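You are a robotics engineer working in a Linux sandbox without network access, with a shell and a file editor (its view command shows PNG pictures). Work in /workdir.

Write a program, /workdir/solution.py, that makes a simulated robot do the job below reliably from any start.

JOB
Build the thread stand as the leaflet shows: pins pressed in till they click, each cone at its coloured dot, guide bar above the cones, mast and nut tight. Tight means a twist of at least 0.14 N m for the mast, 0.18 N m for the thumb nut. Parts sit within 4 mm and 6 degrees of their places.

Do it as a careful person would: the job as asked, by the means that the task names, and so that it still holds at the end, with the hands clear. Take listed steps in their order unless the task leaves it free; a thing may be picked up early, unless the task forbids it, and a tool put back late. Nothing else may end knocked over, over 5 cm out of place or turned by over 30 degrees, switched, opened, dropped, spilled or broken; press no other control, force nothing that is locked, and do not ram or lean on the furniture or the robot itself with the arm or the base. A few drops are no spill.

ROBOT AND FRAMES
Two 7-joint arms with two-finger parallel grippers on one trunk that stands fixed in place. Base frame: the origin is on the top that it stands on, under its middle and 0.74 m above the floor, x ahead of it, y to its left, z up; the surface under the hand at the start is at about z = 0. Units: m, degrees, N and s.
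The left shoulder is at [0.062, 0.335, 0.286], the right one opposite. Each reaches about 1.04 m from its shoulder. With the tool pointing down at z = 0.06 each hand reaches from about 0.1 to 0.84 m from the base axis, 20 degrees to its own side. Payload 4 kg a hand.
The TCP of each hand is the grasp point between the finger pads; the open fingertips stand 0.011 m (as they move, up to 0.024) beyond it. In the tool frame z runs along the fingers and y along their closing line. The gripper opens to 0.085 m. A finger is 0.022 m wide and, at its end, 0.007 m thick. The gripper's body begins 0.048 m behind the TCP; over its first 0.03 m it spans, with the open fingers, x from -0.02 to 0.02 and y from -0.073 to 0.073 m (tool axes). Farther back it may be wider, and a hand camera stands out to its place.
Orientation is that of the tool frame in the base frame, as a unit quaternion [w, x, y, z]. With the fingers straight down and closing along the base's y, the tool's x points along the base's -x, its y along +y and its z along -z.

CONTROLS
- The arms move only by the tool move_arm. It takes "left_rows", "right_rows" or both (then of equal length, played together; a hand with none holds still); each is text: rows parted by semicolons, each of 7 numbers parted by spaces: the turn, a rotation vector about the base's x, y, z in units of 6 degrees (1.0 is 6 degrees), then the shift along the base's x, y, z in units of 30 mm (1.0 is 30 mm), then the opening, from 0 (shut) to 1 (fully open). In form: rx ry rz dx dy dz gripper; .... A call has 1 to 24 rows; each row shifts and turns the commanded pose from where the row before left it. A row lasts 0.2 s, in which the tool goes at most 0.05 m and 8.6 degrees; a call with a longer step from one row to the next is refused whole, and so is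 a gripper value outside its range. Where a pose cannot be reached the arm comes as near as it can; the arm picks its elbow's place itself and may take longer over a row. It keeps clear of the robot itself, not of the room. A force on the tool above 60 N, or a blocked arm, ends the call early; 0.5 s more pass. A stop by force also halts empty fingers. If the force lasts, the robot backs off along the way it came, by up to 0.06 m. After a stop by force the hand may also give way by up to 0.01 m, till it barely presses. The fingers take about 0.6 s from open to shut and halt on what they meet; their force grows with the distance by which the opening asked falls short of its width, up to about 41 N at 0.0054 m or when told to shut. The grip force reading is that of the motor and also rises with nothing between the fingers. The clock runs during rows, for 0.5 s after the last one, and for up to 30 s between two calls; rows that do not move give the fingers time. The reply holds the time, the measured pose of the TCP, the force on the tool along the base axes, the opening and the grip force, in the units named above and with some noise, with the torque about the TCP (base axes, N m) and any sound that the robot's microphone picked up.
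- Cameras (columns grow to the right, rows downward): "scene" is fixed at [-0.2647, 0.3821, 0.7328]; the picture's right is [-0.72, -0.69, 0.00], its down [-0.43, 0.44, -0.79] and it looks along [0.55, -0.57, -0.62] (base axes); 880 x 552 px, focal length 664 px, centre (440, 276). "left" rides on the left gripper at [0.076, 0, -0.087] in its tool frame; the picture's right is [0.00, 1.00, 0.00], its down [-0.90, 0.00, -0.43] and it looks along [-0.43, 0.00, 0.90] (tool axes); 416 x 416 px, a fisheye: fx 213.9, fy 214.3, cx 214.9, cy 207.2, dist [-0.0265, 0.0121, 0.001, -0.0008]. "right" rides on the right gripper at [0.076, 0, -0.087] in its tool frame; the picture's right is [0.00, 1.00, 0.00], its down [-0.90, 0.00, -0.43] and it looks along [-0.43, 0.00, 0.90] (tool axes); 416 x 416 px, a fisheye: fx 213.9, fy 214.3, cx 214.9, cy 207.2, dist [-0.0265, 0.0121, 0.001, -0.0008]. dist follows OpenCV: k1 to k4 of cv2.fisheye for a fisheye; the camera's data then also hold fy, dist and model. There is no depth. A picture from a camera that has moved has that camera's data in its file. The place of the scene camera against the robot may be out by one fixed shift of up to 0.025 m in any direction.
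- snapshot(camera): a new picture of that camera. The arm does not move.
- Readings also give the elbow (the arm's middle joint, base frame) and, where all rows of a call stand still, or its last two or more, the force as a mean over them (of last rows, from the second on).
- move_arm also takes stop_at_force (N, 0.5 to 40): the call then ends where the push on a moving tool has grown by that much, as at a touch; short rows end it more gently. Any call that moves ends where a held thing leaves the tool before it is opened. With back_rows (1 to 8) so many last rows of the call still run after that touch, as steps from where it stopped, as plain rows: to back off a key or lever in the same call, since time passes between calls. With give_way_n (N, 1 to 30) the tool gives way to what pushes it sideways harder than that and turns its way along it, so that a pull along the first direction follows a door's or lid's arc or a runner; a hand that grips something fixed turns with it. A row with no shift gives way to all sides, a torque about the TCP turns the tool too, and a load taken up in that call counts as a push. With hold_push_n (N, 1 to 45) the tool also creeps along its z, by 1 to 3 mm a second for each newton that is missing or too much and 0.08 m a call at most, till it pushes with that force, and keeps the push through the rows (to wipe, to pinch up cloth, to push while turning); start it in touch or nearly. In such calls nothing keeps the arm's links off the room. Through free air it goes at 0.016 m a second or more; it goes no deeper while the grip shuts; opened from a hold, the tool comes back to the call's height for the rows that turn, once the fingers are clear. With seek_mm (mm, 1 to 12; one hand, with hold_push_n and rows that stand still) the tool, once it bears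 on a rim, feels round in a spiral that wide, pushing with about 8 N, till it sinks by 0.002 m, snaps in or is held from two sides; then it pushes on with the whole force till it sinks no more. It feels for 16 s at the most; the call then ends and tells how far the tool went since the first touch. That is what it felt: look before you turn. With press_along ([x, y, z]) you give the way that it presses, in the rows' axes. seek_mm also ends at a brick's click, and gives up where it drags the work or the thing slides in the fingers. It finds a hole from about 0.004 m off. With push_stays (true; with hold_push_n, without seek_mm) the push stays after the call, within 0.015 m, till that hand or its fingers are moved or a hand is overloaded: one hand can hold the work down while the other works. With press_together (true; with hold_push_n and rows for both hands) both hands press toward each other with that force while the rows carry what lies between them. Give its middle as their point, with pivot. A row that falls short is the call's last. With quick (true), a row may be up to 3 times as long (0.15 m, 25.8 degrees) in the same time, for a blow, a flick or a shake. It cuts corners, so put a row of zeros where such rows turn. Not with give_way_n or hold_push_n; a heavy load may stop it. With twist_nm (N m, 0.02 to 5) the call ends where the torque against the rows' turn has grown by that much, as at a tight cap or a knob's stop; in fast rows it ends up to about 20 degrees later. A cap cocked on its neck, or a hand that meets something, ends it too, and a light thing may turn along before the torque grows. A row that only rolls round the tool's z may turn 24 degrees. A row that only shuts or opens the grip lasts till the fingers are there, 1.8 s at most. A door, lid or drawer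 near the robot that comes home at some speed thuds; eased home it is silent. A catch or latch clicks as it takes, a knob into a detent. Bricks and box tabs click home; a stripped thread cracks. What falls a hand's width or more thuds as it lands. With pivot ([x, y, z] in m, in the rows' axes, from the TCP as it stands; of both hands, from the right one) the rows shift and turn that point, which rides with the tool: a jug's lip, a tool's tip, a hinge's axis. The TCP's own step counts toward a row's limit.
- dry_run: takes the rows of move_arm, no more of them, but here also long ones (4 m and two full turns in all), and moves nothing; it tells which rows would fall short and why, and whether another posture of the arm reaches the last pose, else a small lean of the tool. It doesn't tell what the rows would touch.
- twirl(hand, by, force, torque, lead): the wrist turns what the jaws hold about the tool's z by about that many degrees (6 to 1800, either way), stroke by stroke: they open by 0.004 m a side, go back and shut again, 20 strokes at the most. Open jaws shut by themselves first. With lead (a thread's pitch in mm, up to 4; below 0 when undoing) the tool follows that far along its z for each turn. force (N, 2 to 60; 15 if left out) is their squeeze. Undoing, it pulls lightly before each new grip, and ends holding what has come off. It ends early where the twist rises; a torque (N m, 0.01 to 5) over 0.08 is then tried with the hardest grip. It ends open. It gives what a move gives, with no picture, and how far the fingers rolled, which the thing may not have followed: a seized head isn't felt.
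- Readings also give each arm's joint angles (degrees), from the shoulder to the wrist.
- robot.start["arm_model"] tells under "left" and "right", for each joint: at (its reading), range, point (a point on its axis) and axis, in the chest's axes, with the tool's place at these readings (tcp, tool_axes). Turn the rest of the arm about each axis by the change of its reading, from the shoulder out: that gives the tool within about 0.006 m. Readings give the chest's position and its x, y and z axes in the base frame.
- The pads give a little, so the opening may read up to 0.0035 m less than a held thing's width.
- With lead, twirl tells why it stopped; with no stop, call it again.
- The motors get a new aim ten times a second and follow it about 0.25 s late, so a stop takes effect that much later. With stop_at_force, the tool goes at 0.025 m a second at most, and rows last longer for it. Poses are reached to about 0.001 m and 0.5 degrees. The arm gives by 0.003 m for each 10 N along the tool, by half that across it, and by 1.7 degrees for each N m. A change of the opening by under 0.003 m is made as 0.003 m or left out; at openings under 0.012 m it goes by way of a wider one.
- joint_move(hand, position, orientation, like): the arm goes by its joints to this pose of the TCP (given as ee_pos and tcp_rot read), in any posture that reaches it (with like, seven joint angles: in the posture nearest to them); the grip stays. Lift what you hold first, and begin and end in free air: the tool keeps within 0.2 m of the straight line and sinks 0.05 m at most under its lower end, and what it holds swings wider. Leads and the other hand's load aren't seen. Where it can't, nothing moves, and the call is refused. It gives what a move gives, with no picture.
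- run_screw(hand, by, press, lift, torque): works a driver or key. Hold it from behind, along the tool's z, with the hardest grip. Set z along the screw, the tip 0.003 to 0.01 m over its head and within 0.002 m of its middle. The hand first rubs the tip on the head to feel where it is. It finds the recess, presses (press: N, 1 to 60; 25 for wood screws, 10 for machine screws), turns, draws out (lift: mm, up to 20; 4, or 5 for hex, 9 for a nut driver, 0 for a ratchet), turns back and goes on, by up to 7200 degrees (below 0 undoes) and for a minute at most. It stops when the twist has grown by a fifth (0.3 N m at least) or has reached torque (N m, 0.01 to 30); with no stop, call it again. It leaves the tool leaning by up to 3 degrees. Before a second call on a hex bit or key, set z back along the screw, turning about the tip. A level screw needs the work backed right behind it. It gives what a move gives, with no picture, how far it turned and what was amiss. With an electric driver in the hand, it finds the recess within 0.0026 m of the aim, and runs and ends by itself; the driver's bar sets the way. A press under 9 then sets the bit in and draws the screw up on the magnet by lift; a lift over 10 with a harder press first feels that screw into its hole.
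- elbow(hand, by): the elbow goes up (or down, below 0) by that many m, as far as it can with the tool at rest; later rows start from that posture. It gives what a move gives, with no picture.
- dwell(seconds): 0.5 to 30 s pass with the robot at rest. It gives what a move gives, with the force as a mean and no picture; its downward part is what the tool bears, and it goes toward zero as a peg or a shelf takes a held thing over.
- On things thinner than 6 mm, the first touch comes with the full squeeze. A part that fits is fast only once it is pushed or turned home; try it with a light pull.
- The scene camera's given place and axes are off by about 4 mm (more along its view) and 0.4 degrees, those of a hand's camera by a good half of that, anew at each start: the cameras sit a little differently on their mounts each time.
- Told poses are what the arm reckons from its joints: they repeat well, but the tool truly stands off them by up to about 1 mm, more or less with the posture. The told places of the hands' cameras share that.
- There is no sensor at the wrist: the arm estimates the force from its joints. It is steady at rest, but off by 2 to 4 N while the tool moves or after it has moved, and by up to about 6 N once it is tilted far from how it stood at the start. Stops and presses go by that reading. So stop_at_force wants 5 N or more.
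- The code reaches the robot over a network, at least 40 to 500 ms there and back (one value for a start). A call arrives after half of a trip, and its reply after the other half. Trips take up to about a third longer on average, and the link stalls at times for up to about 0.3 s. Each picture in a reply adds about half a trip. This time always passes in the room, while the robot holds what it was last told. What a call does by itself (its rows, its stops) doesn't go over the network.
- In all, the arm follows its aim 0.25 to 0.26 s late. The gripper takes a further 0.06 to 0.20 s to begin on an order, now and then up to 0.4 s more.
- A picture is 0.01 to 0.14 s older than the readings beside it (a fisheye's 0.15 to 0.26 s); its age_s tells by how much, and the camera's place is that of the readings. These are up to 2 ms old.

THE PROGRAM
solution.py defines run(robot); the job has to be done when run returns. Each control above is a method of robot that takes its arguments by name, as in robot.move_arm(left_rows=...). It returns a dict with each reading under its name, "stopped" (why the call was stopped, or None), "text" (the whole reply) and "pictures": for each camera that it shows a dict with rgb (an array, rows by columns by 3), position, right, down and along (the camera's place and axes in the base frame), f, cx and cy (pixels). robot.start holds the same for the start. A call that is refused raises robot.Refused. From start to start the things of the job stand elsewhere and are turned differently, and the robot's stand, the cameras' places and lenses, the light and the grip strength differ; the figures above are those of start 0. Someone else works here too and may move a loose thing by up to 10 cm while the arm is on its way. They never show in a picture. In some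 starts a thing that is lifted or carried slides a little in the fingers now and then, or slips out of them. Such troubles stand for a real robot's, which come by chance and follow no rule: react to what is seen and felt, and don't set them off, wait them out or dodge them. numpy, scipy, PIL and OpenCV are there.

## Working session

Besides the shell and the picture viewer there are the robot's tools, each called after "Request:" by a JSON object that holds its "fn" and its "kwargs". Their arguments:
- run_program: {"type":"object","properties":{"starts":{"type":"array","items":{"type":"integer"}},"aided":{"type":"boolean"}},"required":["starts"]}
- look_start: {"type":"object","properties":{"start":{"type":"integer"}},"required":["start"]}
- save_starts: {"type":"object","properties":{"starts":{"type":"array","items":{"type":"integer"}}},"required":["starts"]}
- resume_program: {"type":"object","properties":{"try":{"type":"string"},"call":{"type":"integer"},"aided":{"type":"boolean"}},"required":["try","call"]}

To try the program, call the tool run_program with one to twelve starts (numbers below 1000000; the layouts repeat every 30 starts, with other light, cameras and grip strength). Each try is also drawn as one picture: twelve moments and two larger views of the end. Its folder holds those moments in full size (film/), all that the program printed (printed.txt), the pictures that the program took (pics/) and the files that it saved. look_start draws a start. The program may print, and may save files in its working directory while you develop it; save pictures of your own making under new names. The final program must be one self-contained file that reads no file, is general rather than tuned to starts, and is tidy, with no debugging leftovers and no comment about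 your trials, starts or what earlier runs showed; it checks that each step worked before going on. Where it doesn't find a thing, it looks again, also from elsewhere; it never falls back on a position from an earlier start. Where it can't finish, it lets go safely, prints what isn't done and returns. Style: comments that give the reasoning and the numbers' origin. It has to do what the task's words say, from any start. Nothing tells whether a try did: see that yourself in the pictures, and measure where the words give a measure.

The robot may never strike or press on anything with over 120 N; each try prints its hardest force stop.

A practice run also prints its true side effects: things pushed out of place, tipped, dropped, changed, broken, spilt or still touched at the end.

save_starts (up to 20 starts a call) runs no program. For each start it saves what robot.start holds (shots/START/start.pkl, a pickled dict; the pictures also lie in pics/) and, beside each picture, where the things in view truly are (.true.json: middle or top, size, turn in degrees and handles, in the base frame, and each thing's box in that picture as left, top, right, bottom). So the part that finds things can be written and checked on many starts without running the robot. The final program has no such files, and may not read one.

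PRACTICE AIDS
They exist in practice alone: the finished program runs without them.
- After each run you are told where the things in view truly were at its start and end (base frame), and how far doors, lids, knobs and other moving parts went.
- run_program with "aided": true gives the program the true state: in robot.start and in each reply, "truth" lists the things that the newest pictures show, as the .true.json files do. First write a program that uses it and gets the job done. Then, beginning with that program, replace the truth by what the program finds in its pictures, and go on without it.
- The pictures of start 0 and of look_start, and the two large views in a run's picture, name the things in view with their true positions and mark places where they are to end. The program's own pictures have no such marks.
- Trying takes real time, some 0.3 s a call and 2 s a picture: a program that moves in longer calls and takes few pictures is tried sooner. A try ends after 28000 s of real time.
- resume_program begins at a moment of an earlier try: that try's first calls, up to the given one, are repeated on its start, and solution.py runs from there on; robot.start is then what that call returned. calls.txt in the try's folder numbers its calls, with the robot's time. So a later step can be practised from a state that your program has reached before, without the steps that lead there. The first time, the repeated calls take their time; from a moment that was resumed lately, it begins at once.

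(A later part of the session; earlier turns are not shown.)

```bash
cd /workdir && cat src/e_arm.py src/f_plan.py
```

```text
# ---------------------------------------------------------------- one arm

ROW_SHIFT, ROW_TURN = 0.03, 6.0      # the units of move_arm's rows
MOST_ROWS = 24
PARKED = np.array([0, -10, 0, 55, 0, 80, 0.0])   # whole forearm and hand above 0.7 m


class Dropped(Trouble):
    """The held part left the fingers."""


class Arm:
    """Keeps one arm's readings and its commanded pose, from which move_arm's rows count."""

    def __init__(self, robot, name):
        self.robot, self.name = robot, name
        self.camera = Camera()
        self.heard = False    # whether a click has sounded since this was last cleared
        self.held = None      # the part in the fingers, in the tool's frame
        self.source = None    # where it stood, and the column in which it was picked up
        self.read(robot.start if name + '_ee_pos' in robot.start else robot.dwell(seconds=0.5))
        self.opening = min(self.width, FULL_OPENING)
        self.aim_here()
        self.ceiling = self.tcp[2]      # the top of the column that it works in

    def read(self, reply):
        w, x, y, z = reply[self.name + '_tcp_rot']
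        self.tool = Rotation.from_quat([x, y, z, w]).as_matrix()
        self.tcp = np.array(reply[self.name + '_ee_pos'], float)
        self.joints = np.array(reply[self.name + '_joint angles'], float)
        self.force = np.array(reply[self.name + '_wrist_force'], float)
        self.width = reply[self.name + '_width']
        self.stopped, self.text = reply.get('stopped') or '', reply.get('text', '')

    def aim_here(self):
        self.aim, self.aim_tool = self.tcp.copy(), self.tool.copy()

    def call(self, control, **arguments):
        self.read(getattr(self.robot, control)(**arguments))
        self.heard |= bool(re.search(r'heard:.*(snap|click)', self.text))
        if self.stopped:
            self.aim_here()
        if 'left the tool' in self.stopped:
            self.held = None
            raise Dropped('the part slipped out of the fingers')

    def row(self, shift=(0, 0, 0), rotation=(0, 0, 0)):
        numbers = [*np.divide(rotation, ROW_TURN), *np.divide(shift, ROW_SHIFT),
                   self.opening / FULL_OPENING]
        return ' '.join(f'{number:.5f}' for number in numbers)

    def rows_to(self, tcp, tool, step):
        rotation = Rotation.from_matrix(tool @ self.aim_tool.T).as_rotvec(degrees=True)
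        count = int(max(1, np.ceil(norm(tcp - self.aim) / step), np.ceil(norm(rotation) / 8)))
        return [self.row((tcp - self.aim) / count, rotation / count)] * count

    def play(self, rows, **options):
        self.call('move_arm', **{self.name + '_rows': ';'.join(rows)}, **options)

    def glide(self, tcp, tool=None, step=0.04, **options):
        """Moves in a straight line. False where a touch ended the move early."""
        tcp = np.array(tcp, float)
        tool = self.aim_tool if tool is None else tool
        rows = self.rows_to(tcp, tool, step)
        for first in range(0, len(rows), MOST_ROWS):
            self.play(rows[first:first + MOST_ROWS], **options)
            if self.stopped:
                return False
        self.aim, self.aim_tool = tcp, tool
        return True

    def go(self, tcp, tool=None, step=0.04):
        """A straight move through free air that has to arrive."""
        force = self.force
        for _ in range(3):
            if not self.glide(tcp, tool, step):
                raise Trouble(f'the {self.name} arm was stopped: {self.stopped}')
            if norm(self.tcp - tcp) < 0.003:
                return
            if norm(self.force) > max(norm(force), 10):
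                break
            # After a press the commanded pose lies deeper than the hand: start again from here.
            tool = self.aim_tool
            self.aim_here()
        raise Trouble(f'the {self.name} arm does not reach {np.round(tcp, 3)}')

    def feel_down(self, depth, step=0.0025):
        """Goes down by depth, or till it touches something. True where it touched.

        The force reading wanders by up to 4 N, so 6 N count as a touch. A stop comes 0.25 s late:
        at 2.5 mm a row that adds 3 mm of the arm's give, or 10 N.
        """
        return not self.glide(self.aim - depth * UP, step=step, stop_at_force=6)

    @property
    def tool_yaw(self):
        """Level axes whose y is the fingers' closing line."""
        closing = unit(self.tool[:, 1] * [1, 1, 0])
        return np.column_stack([np.cross(closing, UP), closing, UP])

    @property
    def load(self):
        return self.held.carried(self.tcp, self.tool)

    def can_go(self, tcp, tool=None):
        rows = self.rows_to(np.array(tcp), self.aim_tool if tool is None else tool, 0.04)
        return 'fall short' not in self.robot.dry_run(**{self.name + '_rows': ';'.join(rows)})['text']

    def set_opening(self, opening):
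        self.opening = float(np.clip(opening, 0, FULL_OPENING))
        self.play([self.row()])

    def swing(self, joints, tcp=None, tool=None, splits=2):
        """Goes by the joints to that posture; a swing that is refused is made in two halves."""
        if tcp is None:
            tcp, tool = forward(self.name, joints)[2:]
        x, y, z, w = Rotation.from_matrix(tool).as_quat()
        try:
            self.call('joint_move', hand=self.name, position=tcp.tolist(),
                      orientation=[w, x, y, z], like=np.round(joints, 1).tolist())
        except self.robot.Refused as refusal:
            if not splits:
                raise Trouble(f'the {self.name} arm cannot swing there: {refusal}') from None
            self.swing((self.joints + joints) / 2, splits=splits - 1)
            self.swing(joints, tcp, tool, splits - 1)
        if self.stopped:
            raise Trouble(f'the {self.name} arm was stopped: {self.stopped}')
        self.aim, self.aim_tool = tcp.copy(), tool

    def look(self):
        """A picture at rest: it is up to 0.26 s old, so the arm first stands still for longer."""
        self.call('dwell', seconds=0.5)
        picture = self.robot.snapshot(camera=self.name)['pictures'][self.name]
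        _v = View(self.camera, picture, self.tcp, self.tool, self.width); _v.k = len(_pics) - 1; return _v  # dev
        return View(self.camera, picture, self.tcp, self.tool, self.width)
# ---------------------------------------------------------------- planning

YAWS = np.arange(0, 360, 6.0)
SWIVELS = np.array([0, -15, 15, -30, 30, -50, 50.0])
TRAVEL_HEIGHT = 0.22      # fingertips and loads travel above the finished stand's 0.194 m
FINGER_ROOM = 0.005       # between each open finger and its part; more would meet the mast
LOOK_HEIGHT = 0.06        # from this far above its pin, a held cone no longer hides the pin's top
PIN_SLIDE = 0.008         # a pin may slide this far in the fingers while it is pressed
TABLE = box([0.3, 0, -0.5], (2, 2, 0.5))


@dataclass
class Room:
    """Obstacles: those whose place is known, and those that are placed on the safe side."""
    firm: list
    vague: list


def grasps(kind):
    """The ways to hold a part, the best first: a cost, the tool's lean, the part in the tool's frame.

    The fingertips' lower corners come to kind.low. The bar may also be held off its middle.
    """
    for offset in (0, 0.026, -0.026) if kind is BAR else (0,):
        for rank, tilt in enumerate(kind.tilts):
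            lean = np.radians(tilt)
            to_tips = (kind.mid - kind.low - FINGER_HALF_WIDTH * abs(np.sin(lean))) / np.cos(lean)
            frame = tool_frame(0, tilt).T
            foot = (fingertip(kind.width) - to_tips) * UP - frame @ [offset, 0, kind.mid]
            yield rank * (16 if kind in (PIN, MAST) else 6) + 800 * abs(offset), tilt, Part(kind, foot, frame)


def open_hand(kind):
    return hand_balls(kind.width + 2 * FINGER_ROOM, kind.width)


def crowding(gap, least, enough):
    """A cost that is 0 for a gap that is enough, 100 for the least one, and infinite below that."""
    return np.where(gap < least, np.inf, 100 * np.clip((enough - gap) / (enough - least), 0, 1) ** 2)


def hand_cost(balls, tcps, tools, room):
    centres = placed(balls, tcps, tools)
    return (crowding(clearance(centres, balls[:, 3], room.firm), 0.0, 0.02)
            + crowding(clearance(centres, balls[:, 3], room.vague), -0.01, 0.02))


def link_gap(hand, joints, balls, room):
    """How far the links stay from the room, and the hand from its own upper arm."""
    elbow, _, tcp, tool = forward(hand, joints)
    upper = (elbow - shoulder(hand))[..., None, :]
    balls = balls[balls[:, 3] > 0.015]
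    offsets = placed(balls, tcp, tool) - shoulder(hand)
    along = np.clip((offsets * upper).sum(-1, keepdims=True) / UPPER_ARM ** 2, 0.2, 1)
    own = (norm(offsets - along * upper) - balls[:, 3] - 0.045).min(-1)
    return np.minimum(own, clearance(*link_balls(hand, joints), [TABLE, *room.firm, *room.vague]))


@dataclass
class Column:
    """A posture in which an arm goes straight down from the top to its work, and up again."""
    hand: str
    top: np.ndarray
    tool: np.ndarray
    joints: np.ndarray
    cost: float


def columns(hand, tcps, tools, rises, balls, room, extra_cost=0.0):
    """All workable columns over these poses of the TCP; rises are the least and the wanted height."""
    least, wanted = rises[0], max(rises)
    heights = np.union1d(np.linspace(0, least, 2 + int(least / 0.025)),
                         np.linspace(least, wanted, 2 + int((wanted - least) / 0.04)))
    path = tcps[:, None] + heights[:, None] * UP
    cost = hand_cost(balls, path, tools[:, None], room)
    extra_cost = np.broadcast_to(extra_cost, len(tcps))
    workable = np.flatnonzero(cost[:, heights <= least].max(1) + extra_cost < np.inf)
    pose, swivel, flip = (grid.ravel() for grid in np.meshgrid(workable, SWIVELS, [0, 1]))
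    joints = inverse(hand, path[pose], tools[pose, None], swivel[:, None], flip[:, None])
    # A jump between neighbouring heights is a joint that would have to pass its end or a singularity.
    jump = np.abs(np.diff(joints, axis=1, prepend=joints[:, :1])).max(-1) > 25
    cost = (cost[pose] + crowding(joint_margin(joints), 3, 20) + crowding(np.abs(joints[..., 5]), 8, 25)
            + np.where(jump, np.inf, 0))
    kept = np.flatnonzero(cost[:, heights <= least].max(1) < np.inf)
    if len(kept):
        cost[kept] += crowding(link_gap(hand, joints[kept], balls, room), 0.0, 0.05)
    # A column costs as much as its worst height, and more the lower it ends.
    cost = np.maximum.accumulate(cost, 1) + np.where(heights < least, np.inf, 500 * (wanted - heights))
    top = cost.argmin(1)
    cost = cost.min(1) + extra_cost[pose] + 0.8 * abs(swivel) + 15 * flip
    return [Column(hand, path[pose[i], top[i]], tools[pose[i]], joints[i, top[i]], cost[i])
            for i in np.flatnonzero(cost < np.inf)]


def pick_columns(hand, part, tilt, held, room):
    tools = tool_frame(part.yaw + np.array([0, 180]) if part.kind is BAR else YAWS, tilt)
    rises = (0.09, TRAVEL_HEIGHT - part.foot[2])
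    return columns(hand, part.foot - tools @ held.foot, tools, rises, open_hand(part.kind), room)


def place_columns(hand, target, tilt, held, room):
    """The fingers open only at the bottom; on the way up they close again, to pass the mast."""
    kind = target.kind
    tools = tool_frame(target.yaw + (np.array([0, 180]) if kind is BAR else YAWS), tilt)
    tcps = target.foot - tools @ held.foot - (PIN_SLIDE if kind is PIN else 0) * UP
    opened = tcps[:, None] + np.linspace(0, kind.above, 3)[:, None] * UP
    opening_cost = 0.5 * hand_cost(open_hand(kind), opened, tools[:, None], room).max(1)
    rises = (kind.entry + LOOK_HEIGHT - kind.home, TRAVEL_HEIGHT - kind.home)
    return columns(hand, tcps, tools, rises, hand_balls(kind.width), room, opening_cost)


def twirl_columns(hand, target, stroke, room):
    """Upright columns from which the open hand can roll clockwise by stroke degrees."""
    kind, held = target.kind, next(grasps(target.kind))[2]
    tools = tool_frame(YAWS)
    tcps = target.foot - tools @ held.foot
    around = hand_cost(hand_balls(kind.width + 0.012, kind.width), tcps, tools, room)
    swept = np.max([np.roll(around, turned) for turned in range(int(stroke / (YAWS[1] - YAWS[0])) + 3)], 0)
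    found = columns(hand, tcps, tools, (0.05, TRAVEL_HEIGHT - kind.home - kind.low), open_hand(kind), room, swept)
    # Tightening turns the last joint toward its end on the arm's own side: it starts well short of that.
    return [column for column in found if -135 < SIDE[hand] * column.joints[6] < max(-60, 130 - stroke)]


def swing_cost(start, end):
    """The joints move together at about 20 degrees a second: 2 for each second."""
    return 0.1 * np.abs(start - end).max(-1)


def route(hand, start, goal, balls, room):
    """Postures by which the arm swings to the goal with these balls, the hand and its load, kept clear."""
    solids = [TABLE, *room.firm, *room.vague]

    def gaps(joints):
        hand_gap = clearance(placed(balls, *forward(hand, joints)[2:]), balls[:, 3], solids)
        return np.minimum(hand_gap, link_gap(hand, joints, balls, room))

    def clear(first, last):
        return gaps(np.linspace(first, last, 3 + int(np.abs(first - last).max() / 4))).min() > needed

    # 25 mm covers the error of the arm's model; an end that is tighter than that has to be accepted.
    needed = min(0.025, gaps(np.array([start, goal])).min() - 0.004)
    if clear(start, goal):
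        return [goal]
    random = np.random.default_rng(0)
    for shares in ((0.5,), (0.15, 0.85)):
        for spread in (8, 15, 30):
            for _ in range(40):
                vias = [np.clip(start + share * (goal - start) + random.normal(0, spread, 7),
                                JOINT_LOW + 8, JOINT_HIGH - 8) for share in shares]
                stops = [start, *vias, goal]
                if gaps(np.array(vias)).min() > needed and all(map(clear, stops, stops[1:])):
                    return stops[1:]
    raise Trouble(f'the {hand} arm finds no clear way')
```

```bash
cd /workdir && cat src/g_job.py
```

```text
# ---------------------------------------------------------------- the job

# Where each camera looks from (x, y, and the tool's yaw), 0.4 m above the table. The far views
# have the steel parts against the wood; the near ones see both sides of the post and the pedestals.
VIEWPOINTS = {'right': ((0.2, -0.55, 105), (0.42, -0.5, 150), (0.46, -0.24, 180), (0.16, -0.14, 0)),
              'left': ((0.16, 0.14, 0), (0.46, 0.0, 180), (0.46, 0.24, 180), (0.28, 0.38, -120))}
VIEW_HEIGHT = 0.4
LEFT_WALL = box([0, 0.62, 1], (2, 0.1, 1))
# Where a part does not go on, it is tried 1.5 and 3 mm around: the chamfers take up about 1 mm.
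# The pads centre it along their closing line, so the places across that line come first.
SEARCH = [np.zeros(3)] + [radius * turn('z', angle)[:, 0] for radius, count in ((0.0015, 6), (0.003, 12))
                          for angle in sorted(np.arange(count) * 360 / count, key=lambda a: abs(wrap(a, 180)))]
TORQUE = {MAST: 0.3, NUT: 0.24}
LEAST_TORQUE = {MAST: 0.14, NUT: 0.18}
ATTEMPTS = 4
LEVEL = np.array([1, 1, 0])
THREAD_LEAD = 1.0      # mm, an M6 thread


class Job:
    def __init__(self, robot):
        self.arms = {hand: Arm(robot, hand) for hand in ('right', 'left')}
        self.base = self.leaflet = None
        self.steps, self.done = [], []       # done: the steps whose parts are on the base
        self.loose, self.holders = [], []
        self.surveys = 0
        self.rolled = Counter()              # degrees that the mast and the nut have been turned
        self.random, self.dither = np.random.default_rng(0), 0.0

    # ------------------------------------------------------------ the room

    def stand(self, but_at=None):
        """The solids of the parts that are on the base, except those at one place."""
        return [solid for step in self.done if step.along != but_at for solid in step.part(self.base).solids()]

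    def room(self, hand, picking=None, placing=None):
        """What this hand has to avoid while the other is parked, apart from what it works on."""
        firm = trunk_solids() + arm_solids('left' if hand == 'right' else 'right', PARKED)
        if self.leaflet is None:
            # Before anything is known, all of the table counts as covered to the mast's height.
            return Room(firm, [box([0.3, 0, 0.09], (2, 2, 0.1)), box([0.79, 0, 1], (0.1, 2, 1)), LEFT_WALL])
        sheet, vague = furniture(self.leaflet)
        firm += [sheet, *self.holders] + [solid for part in self.loose if part is not picking
                                          for solid in part.solids()]
        firm += self.stand(placing.along) if placing else self.stand() + self.base.solids()
        return Room(firm, vague + [LEFT_WALL])

    # ------------------------------------------------------------ moving about

    def swing_to(self, arm, joints, tcp=None, tool=None):
        balls = hand_balls(arm.width)
        if arm.held:
            balls = np.concatenate([balls, arm.held.balls()])
        for via in route(arm.name, arm.joints, joints, balls, self.room(arm.name))[:-1]:
            arm.swing(via)
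        arm.swing(joints, tcp, tool)

    def park(self, arm):
        if np.abs(arm.joints - PARKED)[:6].max() > 5:
            self.swing_to(arm, np.append(PARKED[:6], np.clip(arm.joints[6], -160, 160)))

    def enter(self, column, opening=None):
        """Parks the other arm and brings this one to the column's top."""
        for hand, arm in self.arms.items():
            if hand != column.hand:
                self.park(arm)
        arm = self.arms[column.hand]
        if opening is not None and abs(opening - arm.opening) > 0.002:
            arm.set_opening(opening)
        self.swing_to(arm, column.joints, column.top, column.tool)
        arm.ceiling = column.top[2]
        return arm

    def nearest(self, found):
        """The best of these columns, counting the way to it."""
        if not found:
            raise Trouble('no arm has room for that')
        return min(found, key=self.entry_cost)

    def entry_cost(self, column):
        """After a failure some chance is mixed in, so that the same posture is not tried for ever."""
        return (column.cost + swing_cost(self.arms[column.hand].joints, column.joints)
                + self.dither * self.random.random())

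    def withdraw(self, arm, step=0.04):
        """Goes back up the column that the arm is in."""
        if arm.aim[2] < arm.ceiling - 0.001:
            arm.go([*arm.aim[:2], arm.ceiling], step=step)

    # ------------------------------------------------------------ looking

    def look_from(self, arm, place, yaw):
        turned = np.arange(-90, 91, 15)
        tools = tool_frame(yaw + turned)
        found = columns(arm.name, place - tools @ CAMERA_IN_TOOL, tools, (0, 0), hand_balls(FULL_OPENING),
                        self.room(arm.name), 0.6 * abs(turned))
        return [self.enter(self.nearest(found), FULL_OPENING).look()] if found else []

    def look_around(self):
        """Views of the whole table, from other places each time."""
        offset = (0.03 if self.surveys else 0) * turn('z', 137.5 * self.surveys)[:, 0]
        self.surveys += 1
        views = []
        for hand, arm in self.arms.items():
            arm.robot.tag = 'survey'  # dev
            own = [view for x, y, yaw in VIEWPOINTS[hand]
                   for view in self.look_from(arm, offset + [x, y, VIEW_HEIGHT], yaw)]
            if arm.camera.wood is None:
                arm.camera.learn_wood(own)
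            views += own
        return views

    def roll_views(self, arm):
        """Two stations above the base, at each of which the camera rolls round the shut fingers.

        Nothing tall stands on the base's middle line yet, and the camera passes above the mast.
        """
        spots = [self.base.at(along) for along in np.linspace(-0.12, 0.12, 9)]
        spot = min(spots, key=lambda spot: abs(norm((spot - shoulder(arm.name))[:2]) - 0.42)
                   + 0.3 * norm(spot - self.base.middle))
        outward = spot - shoulder(arm.name)
        yaws = np.degrees(np.arctan2(outward[1], outward[0])) + np.array([50, 137, 223, 310])
        room = Room(self.room(arm.name).firm, [LEFT_WALL])
        stations = []
        for height in (0.27, 0.14):
            tcp = spot + height * UP
            ends = [columns(arm.name, tcp[None], tool_frame(yaws[[i]]), (0, 0), hand_balls(0), room) for i in range(4)]
            poses = [min(found, key=lambda column: column.cost) for found in ends if found]
            poses.sort(key=lambda column: column.joints[6] * -np.sign(arm.joints[6]))
            arm.robot.tag = f'cal{height}'  # dev
            stations.append([])
            for column in poses:
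                if not stations[0]:
                    self.enter(column, 0)
                else:
                    arm.go(tcp)
                    arm.swing(column.joints, tcp, column.tool)
                stations[-1].append(arm.look())
        self.withdraw(arm)
        return stations

    def get_bearings(self):
        """Finds the base, calibrates both cameras on it, and reads which colour goes where."""
        views = self.look_around()
        _quiet[0] = True  # dev
        self.base = find_base(views)
        if self.base is None:
            raise Trouble('the base is not in view')
        close = []
        for arm in reversed(self.arms.values()):
            stations = self.roll_views(arm)
            close += itertools.chain(*stations)
            own = [[view] for view in views if view.camera is arm.camera]
            self.base = calibrate(arm.camera, stations + own, self.base)
        colours = read_dots(close, self.base)
        dbg('dots', colours)  # dev
        order = sorted(SOCKETS, key=abs)
        self.steps = ([Step(MAST)] + [Step(kind, along) for kind in (PIN, SEAT) for along in order]
                      + [Step(CONE, along, colours[SOCKETS.index(along)]) for along in order]
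                      + [Step(CAP, along) for along in order] + [Step(BAR), Step(NUT)])
        self.take_stock(views)
        _quiet[0] = False  # dev

    def take_stock(self, views):
        """Finds the leaflet and all parts that are still loose."""
        table = TableMap(views)
        self.leaflet = self.leaflet or find_leaflet(table)
        if self.leaflet is None:
            raise Trouble('the leaflet is not in view')
        wanted = Counter(step.colour or step.kind for step in self.steps if step not in self.done)
        edge, frame = self.leaflet[0], turn('z', self.leaflet[1])
        taken = trunk_solids() + self.base.solids() + [box(edge + frame @ [0.1, 0, 0], (0.1, LEAFLET_HALF, 0.1), frame)]
        self._old = self.loose  # dev
        self.loose = find_parts(table, wanted, taken)
        self.loose = dev_pins(self, self.loose)  # dev
        self.holders = self.holders or holders(self.loose)
        dbg('loose', [(p.kind.name, p.colour, p.foot[:2].round(4).tolist()) for p in self.loose])  # dev

    def resurvey(self):
        views = self.look_around()
        _quiet[0] = True  # dev
        found = find_base(views)
        if found and norm(found.middle - self.base.middle) + 0.002 * abs(wrap(found.yaw - self.base.yaw, 180)) > 0.006:
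            self.base = Base(found.middle, self.base.yaw + wrap(found.yaw - self.base.yaw, 180))
        self.track_base(views, 0.006)
        self.take_stock(views)
        _quiet[0] = False  # dev

    def track_base(self, views, span=0.004, solids=()):
        """Follows the base, which shifts a little as parts go on, and which someone may move."""
        base, score = fit_base(views, self.base, span, [step.part(self.base) for step in self.done], solids)
        dbg('base fit', score, (base.middle - self.base.middle)[:2] * 1000, base.yaw - self.base.yaw)  # dev
        if score < 0.15:
            raise Trouble('the base is not where it was')
        self.base = base

    # ------------------------------------------------------------ fetching a part

    def plan_fetch(self, step):
        """The loose part, the grasp and the column that suit this step best."""
        parts = [part for part in self.loose if part.kind is step.kind and part.colour == step.colour]
        if not parts:
            raise Trouble(f'no loose {step.kind.name} is in view')
        best = (np.inf, None, None, None)
        for (grasp_cost, tilt, held), hand in itertools.product(grasps(step.kind), HANDS):
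            if grasp_cost > best[0]:
                continue
            places = place_columns(hand, step.part(self.base), tilt, held, self.room(hand, placing=step))
            if not places:
                continue
            ends, costs = np.array([place.joints for place in places]), np.array([place.cost for place in places])
            for part in parts if grasp_cost + costs.min() < best[0] else ():
                for pick in pick_columns(hand, part, tilt, held, self.room(hand, picking=part)):
                    cost = grasp_cost + self.entry_cost(pick) + (costs + swing_cost(ends, pick.joints)).min()
                    if cost < best[0]:
                        best = (cost, part, held, pick)
        if best[1] is None:
            raise Trouble(f'no arm can take the {step.kind.name} to its place')
        dbg('plan', best[0], best[3].hand, best[3].cost, best[1].foot)  # dev
        return best[1:]

    def pick(self, part, held, column):
        """Looks closely at the part, grips it, notes how it sits in the fingers, and lifts it."""
        kind, tool = part.kind, column.tool
        arm = self.enter(column, kind.width + 2 * FINGER_ROOM)
        grip = part.foot - tool @ held.foot
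        if not arm.can_go(grip):
            raise Trouble(f'the {arm.name} arm does not reach the {kind.name}')
        arm.robot.tag = 'top ' + kind.name  # dev
        arm.look()
        hover = (kind.above + 0.016) * UP
        arm.go(grip + hover)
        arm.robot.tag = 'hover ' + kind.name  # dev
        seen, score = fit_part(arm.look(), part, 0.008)
        dbg('hover', kind.name, score, (seen.foot - part.foot)[:2] * 1000, seen.yaw - part.yaw)  # dev
        if score < 0.22:
            raise Trouble(f'the {kind.name} is no longer where it was')
        tool = turn('z', seen.yaw - part.yaw) @ tool
        grip = seen.foot - tool @ held.foot
        arm.go(grip + hover, tool)
        if arm.feel_down(hover[2], step=0.004):
            raise Trouble(f'the fingers met something on the way to the {kind.name}')
        arm.set_opening(0)
        dbg('width', kind.name, arm.width * 1000)  # dev
        if abs(arm.width - kind.width) > 0.004:
            arm.set_opening(max(arm.width, kind.width) + 2 * FINGER_ROOM)
            raise Trouble(f'the fingers did not close on the {kind.name}')
        # The pads centre the part between them and turn it parallel to them; the rest stays as it stood.
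        frame = tool_frame(0, np.degrees(np.arcsin(arm.tool[2, 0]))).T
        middle = (seen.at(kind.mid * UP) - arm.tcp) @ arm.tool * [1, 0, 1]
        arm.held, arm.source = Part(kind, middle - kind.mid * frame[:, 2], frame, part.colour), (seen, column)
        arm.robot.tag = 'grip ' + kind.name; arm.look()  # dev
        self.loose.remove(part)
        arm.go(arm.aim + 0.03 * UP, step=0.008)
        self.withdraw(arm, step=0.02)

    # ------------------------------------------------------------ setting it on

    def touch_down(self, arm, spot, floor):
        """Takes the held part level to above the spot and lowers it till it touches; its foot's height."""
        for _ in range(3):
            error = (spot - arm.load.foot) * LEVEL
            if norm(error) < 0.0003:
                break
            arm.go(arm.aim + error, step=0.02)
        arm.feel_down(arm.load.foot[2] - floor)
        dbg('touch', arm.held.kind.name, (arm.load.foot - spot) * 1000, arm.force, arm.heard)  # dev
        return arm.load.foot[2]

    def lower(self, arm, spot, entry, catch, rest):
        """Feels the held part onto its pin or stud, or into its hole, till it comes to bear.

        Its foot meets these at the height entry, can be caught as low as catch, and bears at rest.
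        """
        sink, floor = catch - rest, rest - 0.008
        # A part that has slid down in the fingers touches early, and could be taken for a caught one.
        # Where the two heights are close, a touch well beside the way in tells them apart.
        unsure = sink < 0.0105
        lift = (0.004 + sink * unsure) * UP
        if arm.feel_down(arm.load.foot[2] - entry - 0.005, step=0.004):
            dbg('early', arm.load.foot[2])  # dev
            arm.go(arm.aim + lift, step=0.008)
        for offset in SEARCH:
            height = self.touch_down(arm, spot + arm.tool_yaw @ offset, floor)
            if unsure and height > rest + 0.6 * sink:
                arm.go(arm.aim + lift, step=0.008)
                slide = self.touch_down(arm, spot + 0.0065 * arm.tool[:, 1], floor) - catch
                dbg('slide', slide * 1000)  # dev
                unsure = False
                if slide > 0.002:
                    arm.held.foot -= slide * arm.tool[2]
                    arm.go(arm.aim + lift, step=0.008)
                    height = self.touch_down(arm, spot + arm.tool_yaw @ offset, floor)
            if height < rest - 0.003:
                break
            if height < rest + 0.6 * sink:
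                return
            arm.go(arm.aim + lift, step=0.008)
        raise Trouble(f'the {arm.held.kind.name} does not go on')

    def set_on(self, arm, step):
        """Takes the held part to its place on the base and lowers it till it bears."""
        kind, target = step.kind, step.part(self.base)
        tilt = np.degrees(np.arcsin(arm.held.frame[0, 2]))
        self.enter(self.nearest(place_columns(arm.name, target, tilt, arm.held, self.room(arm.name, placing=step))))
        if not arm.can_go(arm.aim + target.foot - arm.load.foot):
            raise Trouble(f'the {arm.name} arm does not reach the place of the {step}')
        arm.robot.tag = 'high ' + kind.name  # dev
        self.track_base([arm.look()], solids=arm.load.solids())
        arm.go(arm.aim + self.base.at(step.along, 0, kind.entry + LOOK_HEIGHT) - arm.load.foot, step=0.02)
        arm.robot.tag = 'over ' + kind.name  # dev
        self.track_base([arm.look()], 0.003, arm.load.solids())
        spot = self.base.at(step.along)
        arm.go(arm.aim + (spot - arm.load.foot) * LEVEL)
        self.lower(arm, spot, kind.entry, SOCKET_TOP if kind is SEAT else kind.entry, kind.rest)

    def let_go(self, arm):
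        """Opens, and rises with the fingers closed in again so that they pass the mast."""
        kind = arm.held.kind
        arm.held = None
        arm.set_opening(kind.width + 2 * FINGER_ROOM)
        arm.go(arm.aim + (kind.above + PIN_SLIDE * (kind is PIN)) * UP, step=0.01)
        arm.set_opening(max(kind.width, 0.014))

    def put_back(self, arm):
        """Stands the held part where it was taken from."""
        part, column = arm.source
        self.withdraw(arm, step=0.02)
        self.enter(column)
        arm.go(arm.aim + (part.foot - arm.load.foot) * LEVEL)
        entry = BLOCK_TOP if part.kind is PIN else part.foot[2] + 0.04
        self.lower(arm, part.foot, entry, entry, part.foot[2])
        self.let_go(arm)

    def press_gripped(self, arm):
        """Presses the held pin down in steps of 2 mm, or 7 N, till it clicks or has slid in the fingers."""
        deepest = arm.tcp[2] - (PIN.rest - PIN.home) - PIN_SLIDE
        for _ in range(12):
            if arm.heard or arm.tcp[2] < deepest:
                break
            arm.glide(arm.aim - 0.002 * UP)
            dbg('press', arm.load.foot[2], arm.force, arm.heard)  # dev

    def bring(self, step):
        part, held, column = self.plan_fetch(step)
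        arm = self.arms[column.hand]
        self.pick(part, held, column)
        arm.heard = False
        self.set_on(arm, step)
        if step.kind is PIN:
            self.press_gripped(arm)
            dbg('click', arm.heard)  # dev
        self.done.append(step)
        self.let_go(arm)
        arm.robot.tag = 'free ' + step.kind.name; arm.look()  # dev
        self.withdraw(arm)
        arm.robot.tag = 'done ' + step.kind.name  # dev
        seen, score = fit_part(arm.look(), step.part(self.base), 0.004)
        dbg('done', step.kind.name, score, (seen.foot - step.part(self.base).foot)[:2] * 1000, seen.yaw - self.base.yaw)  # dev

    # ------------------------------------------------------------ screwing

    def tighten(self, step):
        """Twirls the mast or the nut till the twist has reached its torque."""
        kind = step.kind
        for stroke in (720, 130, 70):
            found = [column for hand in HANDS for column in
                     twirl_columns(hand, step.part(self.base), stroke, self.room(hand, placing=step))]
            if found:
                break
        column = self.nearest(found)
        dbg('twirl', stroke, column.hand, column.cost)  # dev
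        arm = self.enter(column, kind.width + 2 * FINGER_ROOM)
        held, twist = next(grasps(kind))[2], 0
        while self.rolled[kind] < 4000 and not twist:
            height = max(kind.home, kind.rest - self.rolled[kind] / 360 * THREAD_LEAD / 1000)
            arm.go(self.base.at(0, 0, height + kind.above + 0.004) - column.tool @ held.foot)
            arm.robot.tag = 'twirl ' + kind.name  # dev
            self.track_base([arm.look()])
            arm.go(self.base.at(0, 0, height + kind.above + 0.004) - column.tool @ held.foot)
            start, posture = (arm.aim.copy(), arm.aim_tool), arm.joints
            if arm.feel_down(kind.above + 0.004, step=0.004):
                raise Trouble(f'the fingers met something on the way to the {kind.name}')
            arm.call('twirl', hand=arm.name, by=stroke, force=15, torque=TORQUE[kind], lead=THREAD_LEAD)
            arm.aim_here()
            arm.opening = arm.width
            stopped = arm.stopped
            self.rolled[kind] += float(re.search(r'fingers rolled: (-?[\d.]+)', arm.text)[1])
            arm.go(start[0])
            if stopped:
                dbg('rolled', kind.name, self.rolled[kind], stopped)  # dev
                told = re.search(r'at about ([\d.]+) N m', stopped)
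                twist = TORQUE[kind] if 'rose to the torque' in stopped else float(told[1]) if told else 0
                break
            arm.swing(posture, *start)
        self.withdraw(arm)
        arm.robot.tag = 'tight ' + kind.name; arm.look()  # dev
        if twist < 1.2 * LEAST_TORQUE[kind]:
            raise Trouble(f'the {kind.name} does not get tight')

    # ------------------------------------------------------------ the whole job

    def recover(self):
        """Puts back what is held, comes up, and takes stock anew."""
        for arm in self.arms.values():
            if arm.held:
                self.put_back(arm)
            self.withdraw(arm)
        self.resurvey()

    def carry_out(self, step):
        for attempt in range(ATTEMPTS):
            self.dither = 30.0 * attempt
            try:
                if attempt:
                    self.recover()
                if step not in self.done:
                    self.bring(step)
                if step.kind in TORQUE:
                    self.tighten(step)
                return
            except Trouble as trouble:
                dbg('TROUBLE', trouble)  # dev
                print(f'{step}: {trouble}')
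                for arm in self.arms.values(): arm.robot.tag = 'trouble'; arm.look()  # dev
        raise Trouble(f'the {step} could not be fitted')

    def build(self):
        self.get_bearings()
        for step in self.steps:
            dbg('=====', str(step))  # dev
            try: self.carry_out(step)  # dev
            except Trouble:  # dev
                if step.kind not in (CAP, SEAT): raise  # dev
            continue  # dev
            self.carry_out(step)
        self.look_around()  # dev
        for arm in self.arms.values():
            self.park(arm)


def run(robot):
    robot = Recorder(robot)  # dev
    job = Job(robot)
    _ctx.append(lambda: dev_ctx(job))  # dev
    try:
        job.build()
    except Trouble as trouble:
        dbg(traceback.format_exc())  # dev
        print(trouble)
```

```bash
cd /workdir && cat src/z_dev.py build.py dv.py dv2.py st.py lg.py; ls runs/017_start0 | head -20; ls runs/017_start0 | wc -l; ls runs/017_start0/pics 2>/dev/null | wc -l; ls /tmp/*.py
```

```text
import pickle, time, traceback
_log = open('log.txt', 'w', buffering=1)
_pics = []; _ctx = []
def dbg(*a):
    _log.write(' '.join(str(np.round(x, 4)) if isinstance(x, (np.ndarray, float)) else str(x) for x in a) + '\n')
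class Recorder:
    def __init__(s, robot):
        s._r = robot; s.start = robot.start; s.Refused = robot.Refused; s.n = 0; s.last = robot.start; s.truth = robot.start.get('truth'); s.tag = ''; s.t0 = time.time()
    def __getattr__(s, name):
        f = getattr(s._r, name)
        def call(**kw):
            s.n += 1
            show = {k: (f"{v.count(';') + 1}x[{v.split(';')[0]}]" if k.endswith('rows') else np.round(v, 4).tolist() if isinstance(v, list) else v) for k, v in kw.items()}
            try: r = f(**kw)
            except s.Refused as e:
                dbg(f'  #{s.n} {name} {show} REFUSED {e}'); raise
            if name == 'snapshot':
                c = kw['camera']; p = dict(r['pictures'][c]); k = len(_pics); _pics.append(1)
                rec = dict(pic=p, hand=c, read={a: b for a, b in s.last.items() if a.startswith(('left', 'right', 'clock'))}, truth=r.get('truth'), tag=s.tag, call=s.n, ctx=pickle.dumps(_ctx[0]()) if _ctx else None)
                s.truth = r.get('truth')
                pickle.dump(rec, open(f'p{k:03d}.pkl', 'wb')); dbg(f'  #{s.n} snap p{k:03d} {c} {s.tag} real={time.time() - s.t0:.0f}')
            elif name == 'dry_run': dbg(f'  #{s.n} dry {show} {r["text"][:200]}')
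            else:
                s.last = r
                h = kw.get('hand') or ('left' if 'left_rows' in kw else 'right' if 'right_rows' in kw else None)
                if h:
                    extra = [l for l in r['text'].split('\n') if l and not l.startswith(('left_', 'right_', 'chest', 'clock', 'left joints', 'right joints', 'stopped in', 'truth'))]
                    dbg(f'  #{s.n} {name} {show} | t={r["clock"]} p={r[h + "_ee_pos"]} F={r[h + "_wrist_force"]} w={r[h + "_width"]} g={r[h + "_gripper_force"]} J={r[h + "_joint angles"]} stop={r["stopped"]} {extra}'.replace("'", ''))
            return r
        return call
_notes = []
_quiet = [False]
def note(views, models, middle, found, best, solids):
    if _quiet[0]: return
    for v, e in list(zip(views, models))[:1]:
        pts = (e[:, :, 0] - middle) @ turn('z', found[2]).T + middle + found * [1, 1, 0]
        vis = v.shows(e[:, :, 0]) & ~hidden_by(v, e, solids)
        _notes.append(dict(k=getattr(v, 'k', -1), px=v.project(pts)[vis], found=found, score=best))
    pickle.dump(_notes, open('notes.pkl', 'wb'))
def dev_pins(job, loose):
    t = [t for t in job.arms['left'].robot.start.get('truth', []) if t['name'] == 'spool pin']
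    if not t: return loose
    if job.holders: return [p for p in loose if p.kind is not PIN] + [p for p in job._pins if p in job._old]
    c = np.array(t[0]['centre']); d = turn('z', t[0]['yaw'])[:, 1]; d = d * -np.sign(d[1])
    job._pins = [Part(PIN, np.array([c[0], c[1], PIN_FOOT]) + .05 * i * d) for i in range(4)]
    return [p for p in loose if p.kind is not PIN] + job._pins
def dev_ctx(job):
    P = lambda p: p and (p.kind.name, p.foot, p.frame, p.colour)
    return dict(base=job.base and (job.base.middle, job.base.yaw), done=[(s.kind.name, s.along, s.colour) for s in job.done], loose=[P(p) for p in job.loose],
                held={h: P(a.held) for h, a in job.arms.items()}, mount={h: a.camera.mount for h, a in job.arms.items()}, wood={h: a.camera.wood for h, a in job.arms.items()}, leaflet=job.leaflet)
import sys,re
MODS=['a_head','b_geom','b2_parts','c_view','d_fit','d2_find','e_arm','f_plan','g_job']
def build(final=False,extra=()):
    src='\n\n'.join(open(f'/workdir/src/{m}.py').read() for m in MODS+([] if final else ['z_dev'])+list(extra))
    if final: src=''.join(l for l in src.splitlines(True) if not l.rstrip().endswith('# dev'))
    return src
if __name__=='__main__':
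    a=sys.argv[1:]; final='final' in a
    src=build(final,[x for x in a if x!='final']); compile(src,'solution.py','exec'); open('/workdir/solution.py','w').write(src); print(len(src.splitlines()),'lines')
import pickle,glob,sys,os,numpy as np,cv2
from mont import mont
def recs(run): return [pickle.load(open(f,'rb')) for f in sorted(glob.glob(f'{run}/p[0-9][0-9][0-9].pkl'))]
def rec(run,k): return pickle.load(open(f'{run}/p{k:03d}.pkl','rb'))
def lib(*mods):
    g={}; exec(compile(''.join(open(f'/workdir/src/{m}.py').read()+'\n\n' for m in mods),'lib','exec'),g); g.setdefault('dbg',lambda *a:None); return g
def view(g,r,cam=None):
    h=r['hand']; w,x,y,z=r['read'][h+'_tcp_rot']; own=cam is None; cam=cam or g['Camera']()
    v=g['View'](cam,r['pic'],np.array(r['read'][h+'_ee_pos']),g['Rotation'].from_quat([x,y,z,w]).as_matrix(),r['read'][h+'_width']); v.tag=r['tag']; v.hand=h; v.truth=r['truth']
    if own: cam.learn_wood([v])
    return v
def run_views(g,run):
    cams={h:g['Camera']() for h in ('left','right')}; V=[view(g,r,cams[r['hand']]) for r in recs(run)]
    for h,c in cams.items():
        px=[v for v in V if v.hand==h and v.tag=='survey']
        if px: c.learn_wood(px)
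    return V,cams
PAL={'wood':(190,140,80),'white':(255,255,255),'grey':(130,130,130),'black':(0,0,0),'purple':(160,0,200),'red':(255,0,0),'yellow':(255,255,0),'green':(0,200,0),'blue':(0,60,255)}
def classes(v): return (sum(v.colours[k][...,None]*np.array(c) for k,c in PAL.items())*np.where(v.free_depth>1,1,.35)[...,None]).astype(np.uint8)
def shot_views(g,s):
    d=pickle.load(open(f'/workdir/shots/{s}/start.pkl','rb')); out=[]
    for h in ('left','right'):
        out.append(view(g,dict(pic=d['pictures'][h],hand=h,read=d,tag=f'{s}{h[0]}',truth=None)))
    return out
def truth(s):
    import json; th={}
    for c in ['scene','left','right']:
        for t in json.load(open(f'/workdir/shots/{s%30}/pics/000_{c}.true.json'))['things']: th[(t['name'],tuple(t['centre']))]=t
    o={}
    for t in th.values(): o.setdefault(t['name'],[]).append(t)
    return o
SHOTS=sorted(int(s) for s in os.listdir('/workdir/shots'))
if __name__=='__main__':
    run,sc,cols=sys.argv[1],float(sys.argv[2]),int(sys.argv[3]); ks=[int(a) for a in sys.argv[4:]]
    rs=[rec(run,k) for k in ks]
    mont([cv2.resize(r['pic']['rgb'],None,fx=sc,fy=sc,interpolation=cv2.INTER_CUBIC) for r in rs],cols,'v/a.png',[f"{k} {r['tag']}" for k,r in zip(ks,rs)])
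import pickle,numpy as np,cv2,glob,re
import dv
from mont import mont
def lib():
    import build
    g={'dbg':lambda *a:None,'note':lambda *a:None,'_quiet':[True]}
    exec(compile('\n\n'.join(open(f'/workdir/src/{m}.py').read() for m in build.MODS),'lib','exec'),g); return g
def load(g,run,pat='.'):
    "yields (k, view, ctx) with calibrated cameras"
    out=[]
    for k,r in enumerate(dv.recs('/workdir/runs/'+run)):
        if not re.search(pat,r['tag']): continue
        c=pickle.loads(r['ctx']); h=r['hand']; cam=g['Camera'](); cam.mount=c['mount'][h]; cam.wood=c['wood'][h]
        v=dv.view(g,r,cam); v.k=k; v.run=run; v.call=r['call']
        K={n.lower():g[n] for n in 'MAST PIN SEAT CONE CAP BAR NUT'.split()}
        P=lambda p:p and g['Part'](K[p[0]],p[1],p[2],p[3])
        v.base=c['base'] and g['Base'](*c['base']); v.done=[g['Step'](K[s[0]],s[1],s[2]) for s in c['done']]
        v.loose=[P(p) for p in c['loose']]; v.held=P(c['held'][h]); v.leaflet=c['leaflet']; v.kind=K.get(r['tag'].split()[-1]); v.ctx=c
        out.append(v)
    return out
def runs(pat): return sorted(x.split('/')[-1] for x in glob.glob('/workdir/runs/'+pat))
def patch(v,px,half,size=240,marks=(),img=None):
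    sc=size/(2*half); M=np.array([[sc,0,size/2-sc*px[0]],[0,sc,size/2-sc*px[1]]])
    im=cv2.warpAffine(v.rgb if img is None else img,M,(size,size),flags=cv2.INTER_CUBIC)
    if img is None: im=np.clip(im*(210/max(np.percentile(im,97),1)),0,255).astype(np.uint8)
    for pts,col in marks:
        for p in np.reshape(pts,(-1,2)): cv2.circle(im,tuple(np.round((M[:,:2]@p+M[:,2])*8).astype(int)),7,col,-1,cv2.LINE_AA,3)
    return im
def surveys(g,run):
    "groups of survey views, with the cameras' final calibration; .base/.done/.leaflet as the program then had them"
    R=dv.recs('/workdir/runs/'+run); last=pickle.loads(R[-1]['ctx']); V=load(g,run,'^survey'); out=[]
    cams={}
    for h in ('left','right'):
        cams[h]=g['Camera'](); cams[h].mount=last['mount'][h]; cams[h].wood=last['wood'][h]
    for v in V:
        v.camera=cams[v.hand]; v.set_mount(v.camera.mount)
        if out and out[-1][-1].k==v.k-1 and not (out[-1][-1].hand=='left' and v.hand=='right'): out[-1].append(v)
        else: out.append([v])
    for S in out:
        nxt=[r for r in R[S[-1].k+1:] if not r['tag'].startswith(('cal','survey'))]
        c=pickle.loads(nxt[0]['ctx']) if nxt else last
        S[0].base=g['Base'](*c['base']); S[0].leaflet=c['leaflet']
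    return out
def true_pins(run):
    t=dv.truth(int(run.split('start')[1]))['spool pin'][0]; c=np.array(t['centre']); a=np.radians(t['yaw']); d=np.array([-np.sin(a),np.cos(a),0]); d=d*-np.sign(d[1])
    return np.array([[c[0],c[1],0]+.05*i*d for i in range(4)])
import sys,re,glob,collections,numpy as np
# st.py GLOB : anomalies per run + score statistics
S=collections.defaultdict(list)
num=r'-?\d+\.?\d*(?:e-?\+?\d+)?'
for d in sorted(glob.glob('runs/'+sys.argv[1]),key=lambda x:int(x.split('start')[1])):
    out=[];step='';n='';pic='';tag='';touch=[]
    def flush():
        if len(touch)>1: out.append(f'{step}: {len(touch)} touches '+' '.join(f'{t:.0f}' if t>100 else f'{t:.1f}' for t in (touch if len(touch)<7 else touch[:3]+touch[-2:])))
        if touch: S['touches '+step.split(' at')[0].split()[-1]].append(len(touch))
        touch.clear()
    for l in open(d+'/log.txt'):
        l=l.rstrip(); m=re.match(r'  #(\d+)',l)
        if m:
            n=m[1]; q=re.search(r'snap (p\d+) \w+ (.*) real',l)
            if q: pic,tag=q[1],q[2]
            if 'REFUSED' in l: S['refused'].append(1)
            if 'stop=' in l and 'stop=None' not in l and not re.search('force on the tool changed|rose to the torque|left the tool|too hard',l): out.append(f'#{n} '+l.split('stop=')[-1][:80])
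            continue
        w=l.split(); v=[float(x) for x in re.findall(num,l)]
        if not w: continue
        if w[0]=='=====': flush(); step=' '.join(w[1:]).replace(' at socket',' at')
        elif w[0]=='touch': touch.append(v[2])
        elif w[0] in('hover','done'): S[w[0]+' '+w[1]].append(v[0]); S[w[0]+' off '+w[1]].append(np.hypot(v[1],v[2]))
        elif w[0]=='width': S['width '+w[1]].append(v[0])
        elif w[0]=='base' and w[1]=='fit':
            S['base '+tag].append(v[0])
            if np.hypot(v[1],v[2])+2*abs(v[3])>2.8: out.append(f'{step}: {pic} {tag} base jump {np.round(v,2)}')
        elif w[0] in('TROUBLE','early','slide','note'): flush() if w[0]=='TROUBLE' else 0; out.append(f'{step}: #{n} {pic} {l}')
        elif w[0]=='rolled': S['rolled '+w[1]].append(v[0]); out.append(l) if 'rose' not in l else 0
        elif w[0]=='click' and w[1]!='True': out.append(f'{step}: no click')
        elif w[0]=='press': S['press force'].append(abs(v[3]))
        elif 'Error' in l: out.append(l)
    flush(); print(d[5:],'\n   '.join(['']+out))
if '-s' in sys.argv:
    for k in sorted(S): print(f'{k:18s} n={len(S[k]):3d}',np.round(np.percentile(S[k],[0,10,50,90,100]),2))
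import sys,re
# usage: lg.py RUN [from_call to_call]  -> events only, or calls in a range
run=sys.argv[1]; L=open(f'runs/{run}/log.txt').read().split('\n')
if len(sys.argv)==2 or '-v' in sys.argv:
    out='';n=''
    for l in L:
        m=re.match(r'  #(\d+)',l)
        if m:
            n=m[1]
            if ('stop=' in l and 'stop=None' not in l and 'force on the tool changed' not in l and 'rose to the torque' not in l) or 'REFUSED' in l: out+=f' |#{n} '+l.split('stop=')[-1][:70]
            continue
        if l.startswith(('  ','Traceback','calib','press')) and '-v' not in sys.argv: continue
        if l.startswith(('   peak','   next','loose','cone ','seat ','cap ','nut ','mast ','pin ')) or not l: continue
        l=re.sub(r'(\d\.\d{2})\d{3,}',r'\1',l); l=re.sub(r'-?\d+\.\d{3,}',lambda m:m[0] if abs(float(m[0]))<.25 and ('set' in l or 'press' in l) else f'{float(m[0]):.2f}',l); l=re.sub(' +',' ',l).replace('[ ','[').replace(' ]',']')
        out+=(f'\n#{n} ' if l.startswith('=====') else ' | ')+l
    print(out)
else:
    a,b=map(int,sys.argv[2:4]); on=False
    for l in L:
        m=re.match(r'  #(\d+)',l)
        if m: on=a<=int(m[1])<=b
        if on:
            l=re.sub(r'(\d\.\d\d)\d{3}\b',r'\1',l).replace('0.00 0.00 0.00 ','').replace('-0.00','0').replace('move_arm ','').replace('_rows','')
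            l=re.sub(r'position.*like','like',l); l=re.sub(r'(-?\d+)\.\d(?=[,\]])',lambda m:m[0],l)
            print(l[:330])
calls.txt
film.png
log.txt
notes.pkl
p000.pkl
p001.pkl
p002.pkl
p003.pkl
p004.pkl
p005.pkl
p006.pkl
p007.pkl
p008.pkl
p009.pkl
p010.pkl
p011.pkl
p012.pkl
p013.pkl
p014.pkl
p015.pkl
191
0
/tmp/c.py
/tmp/cal.py
/tmp/col.py
/tmp/det.py
/tmp/fk.py
/tmp/gap.py
/tmp/gap2.py
/tmp/geo.py
/tmp/plan_test.py
/tmp/rect.py
/tmp/t1.py
/tmp/t2.py
/tmp/t3.py
/tmp/t4.py
/tmp/t5.py
/tmp/t6.py
/tmp/t7.py
/tmp/t8.py
```

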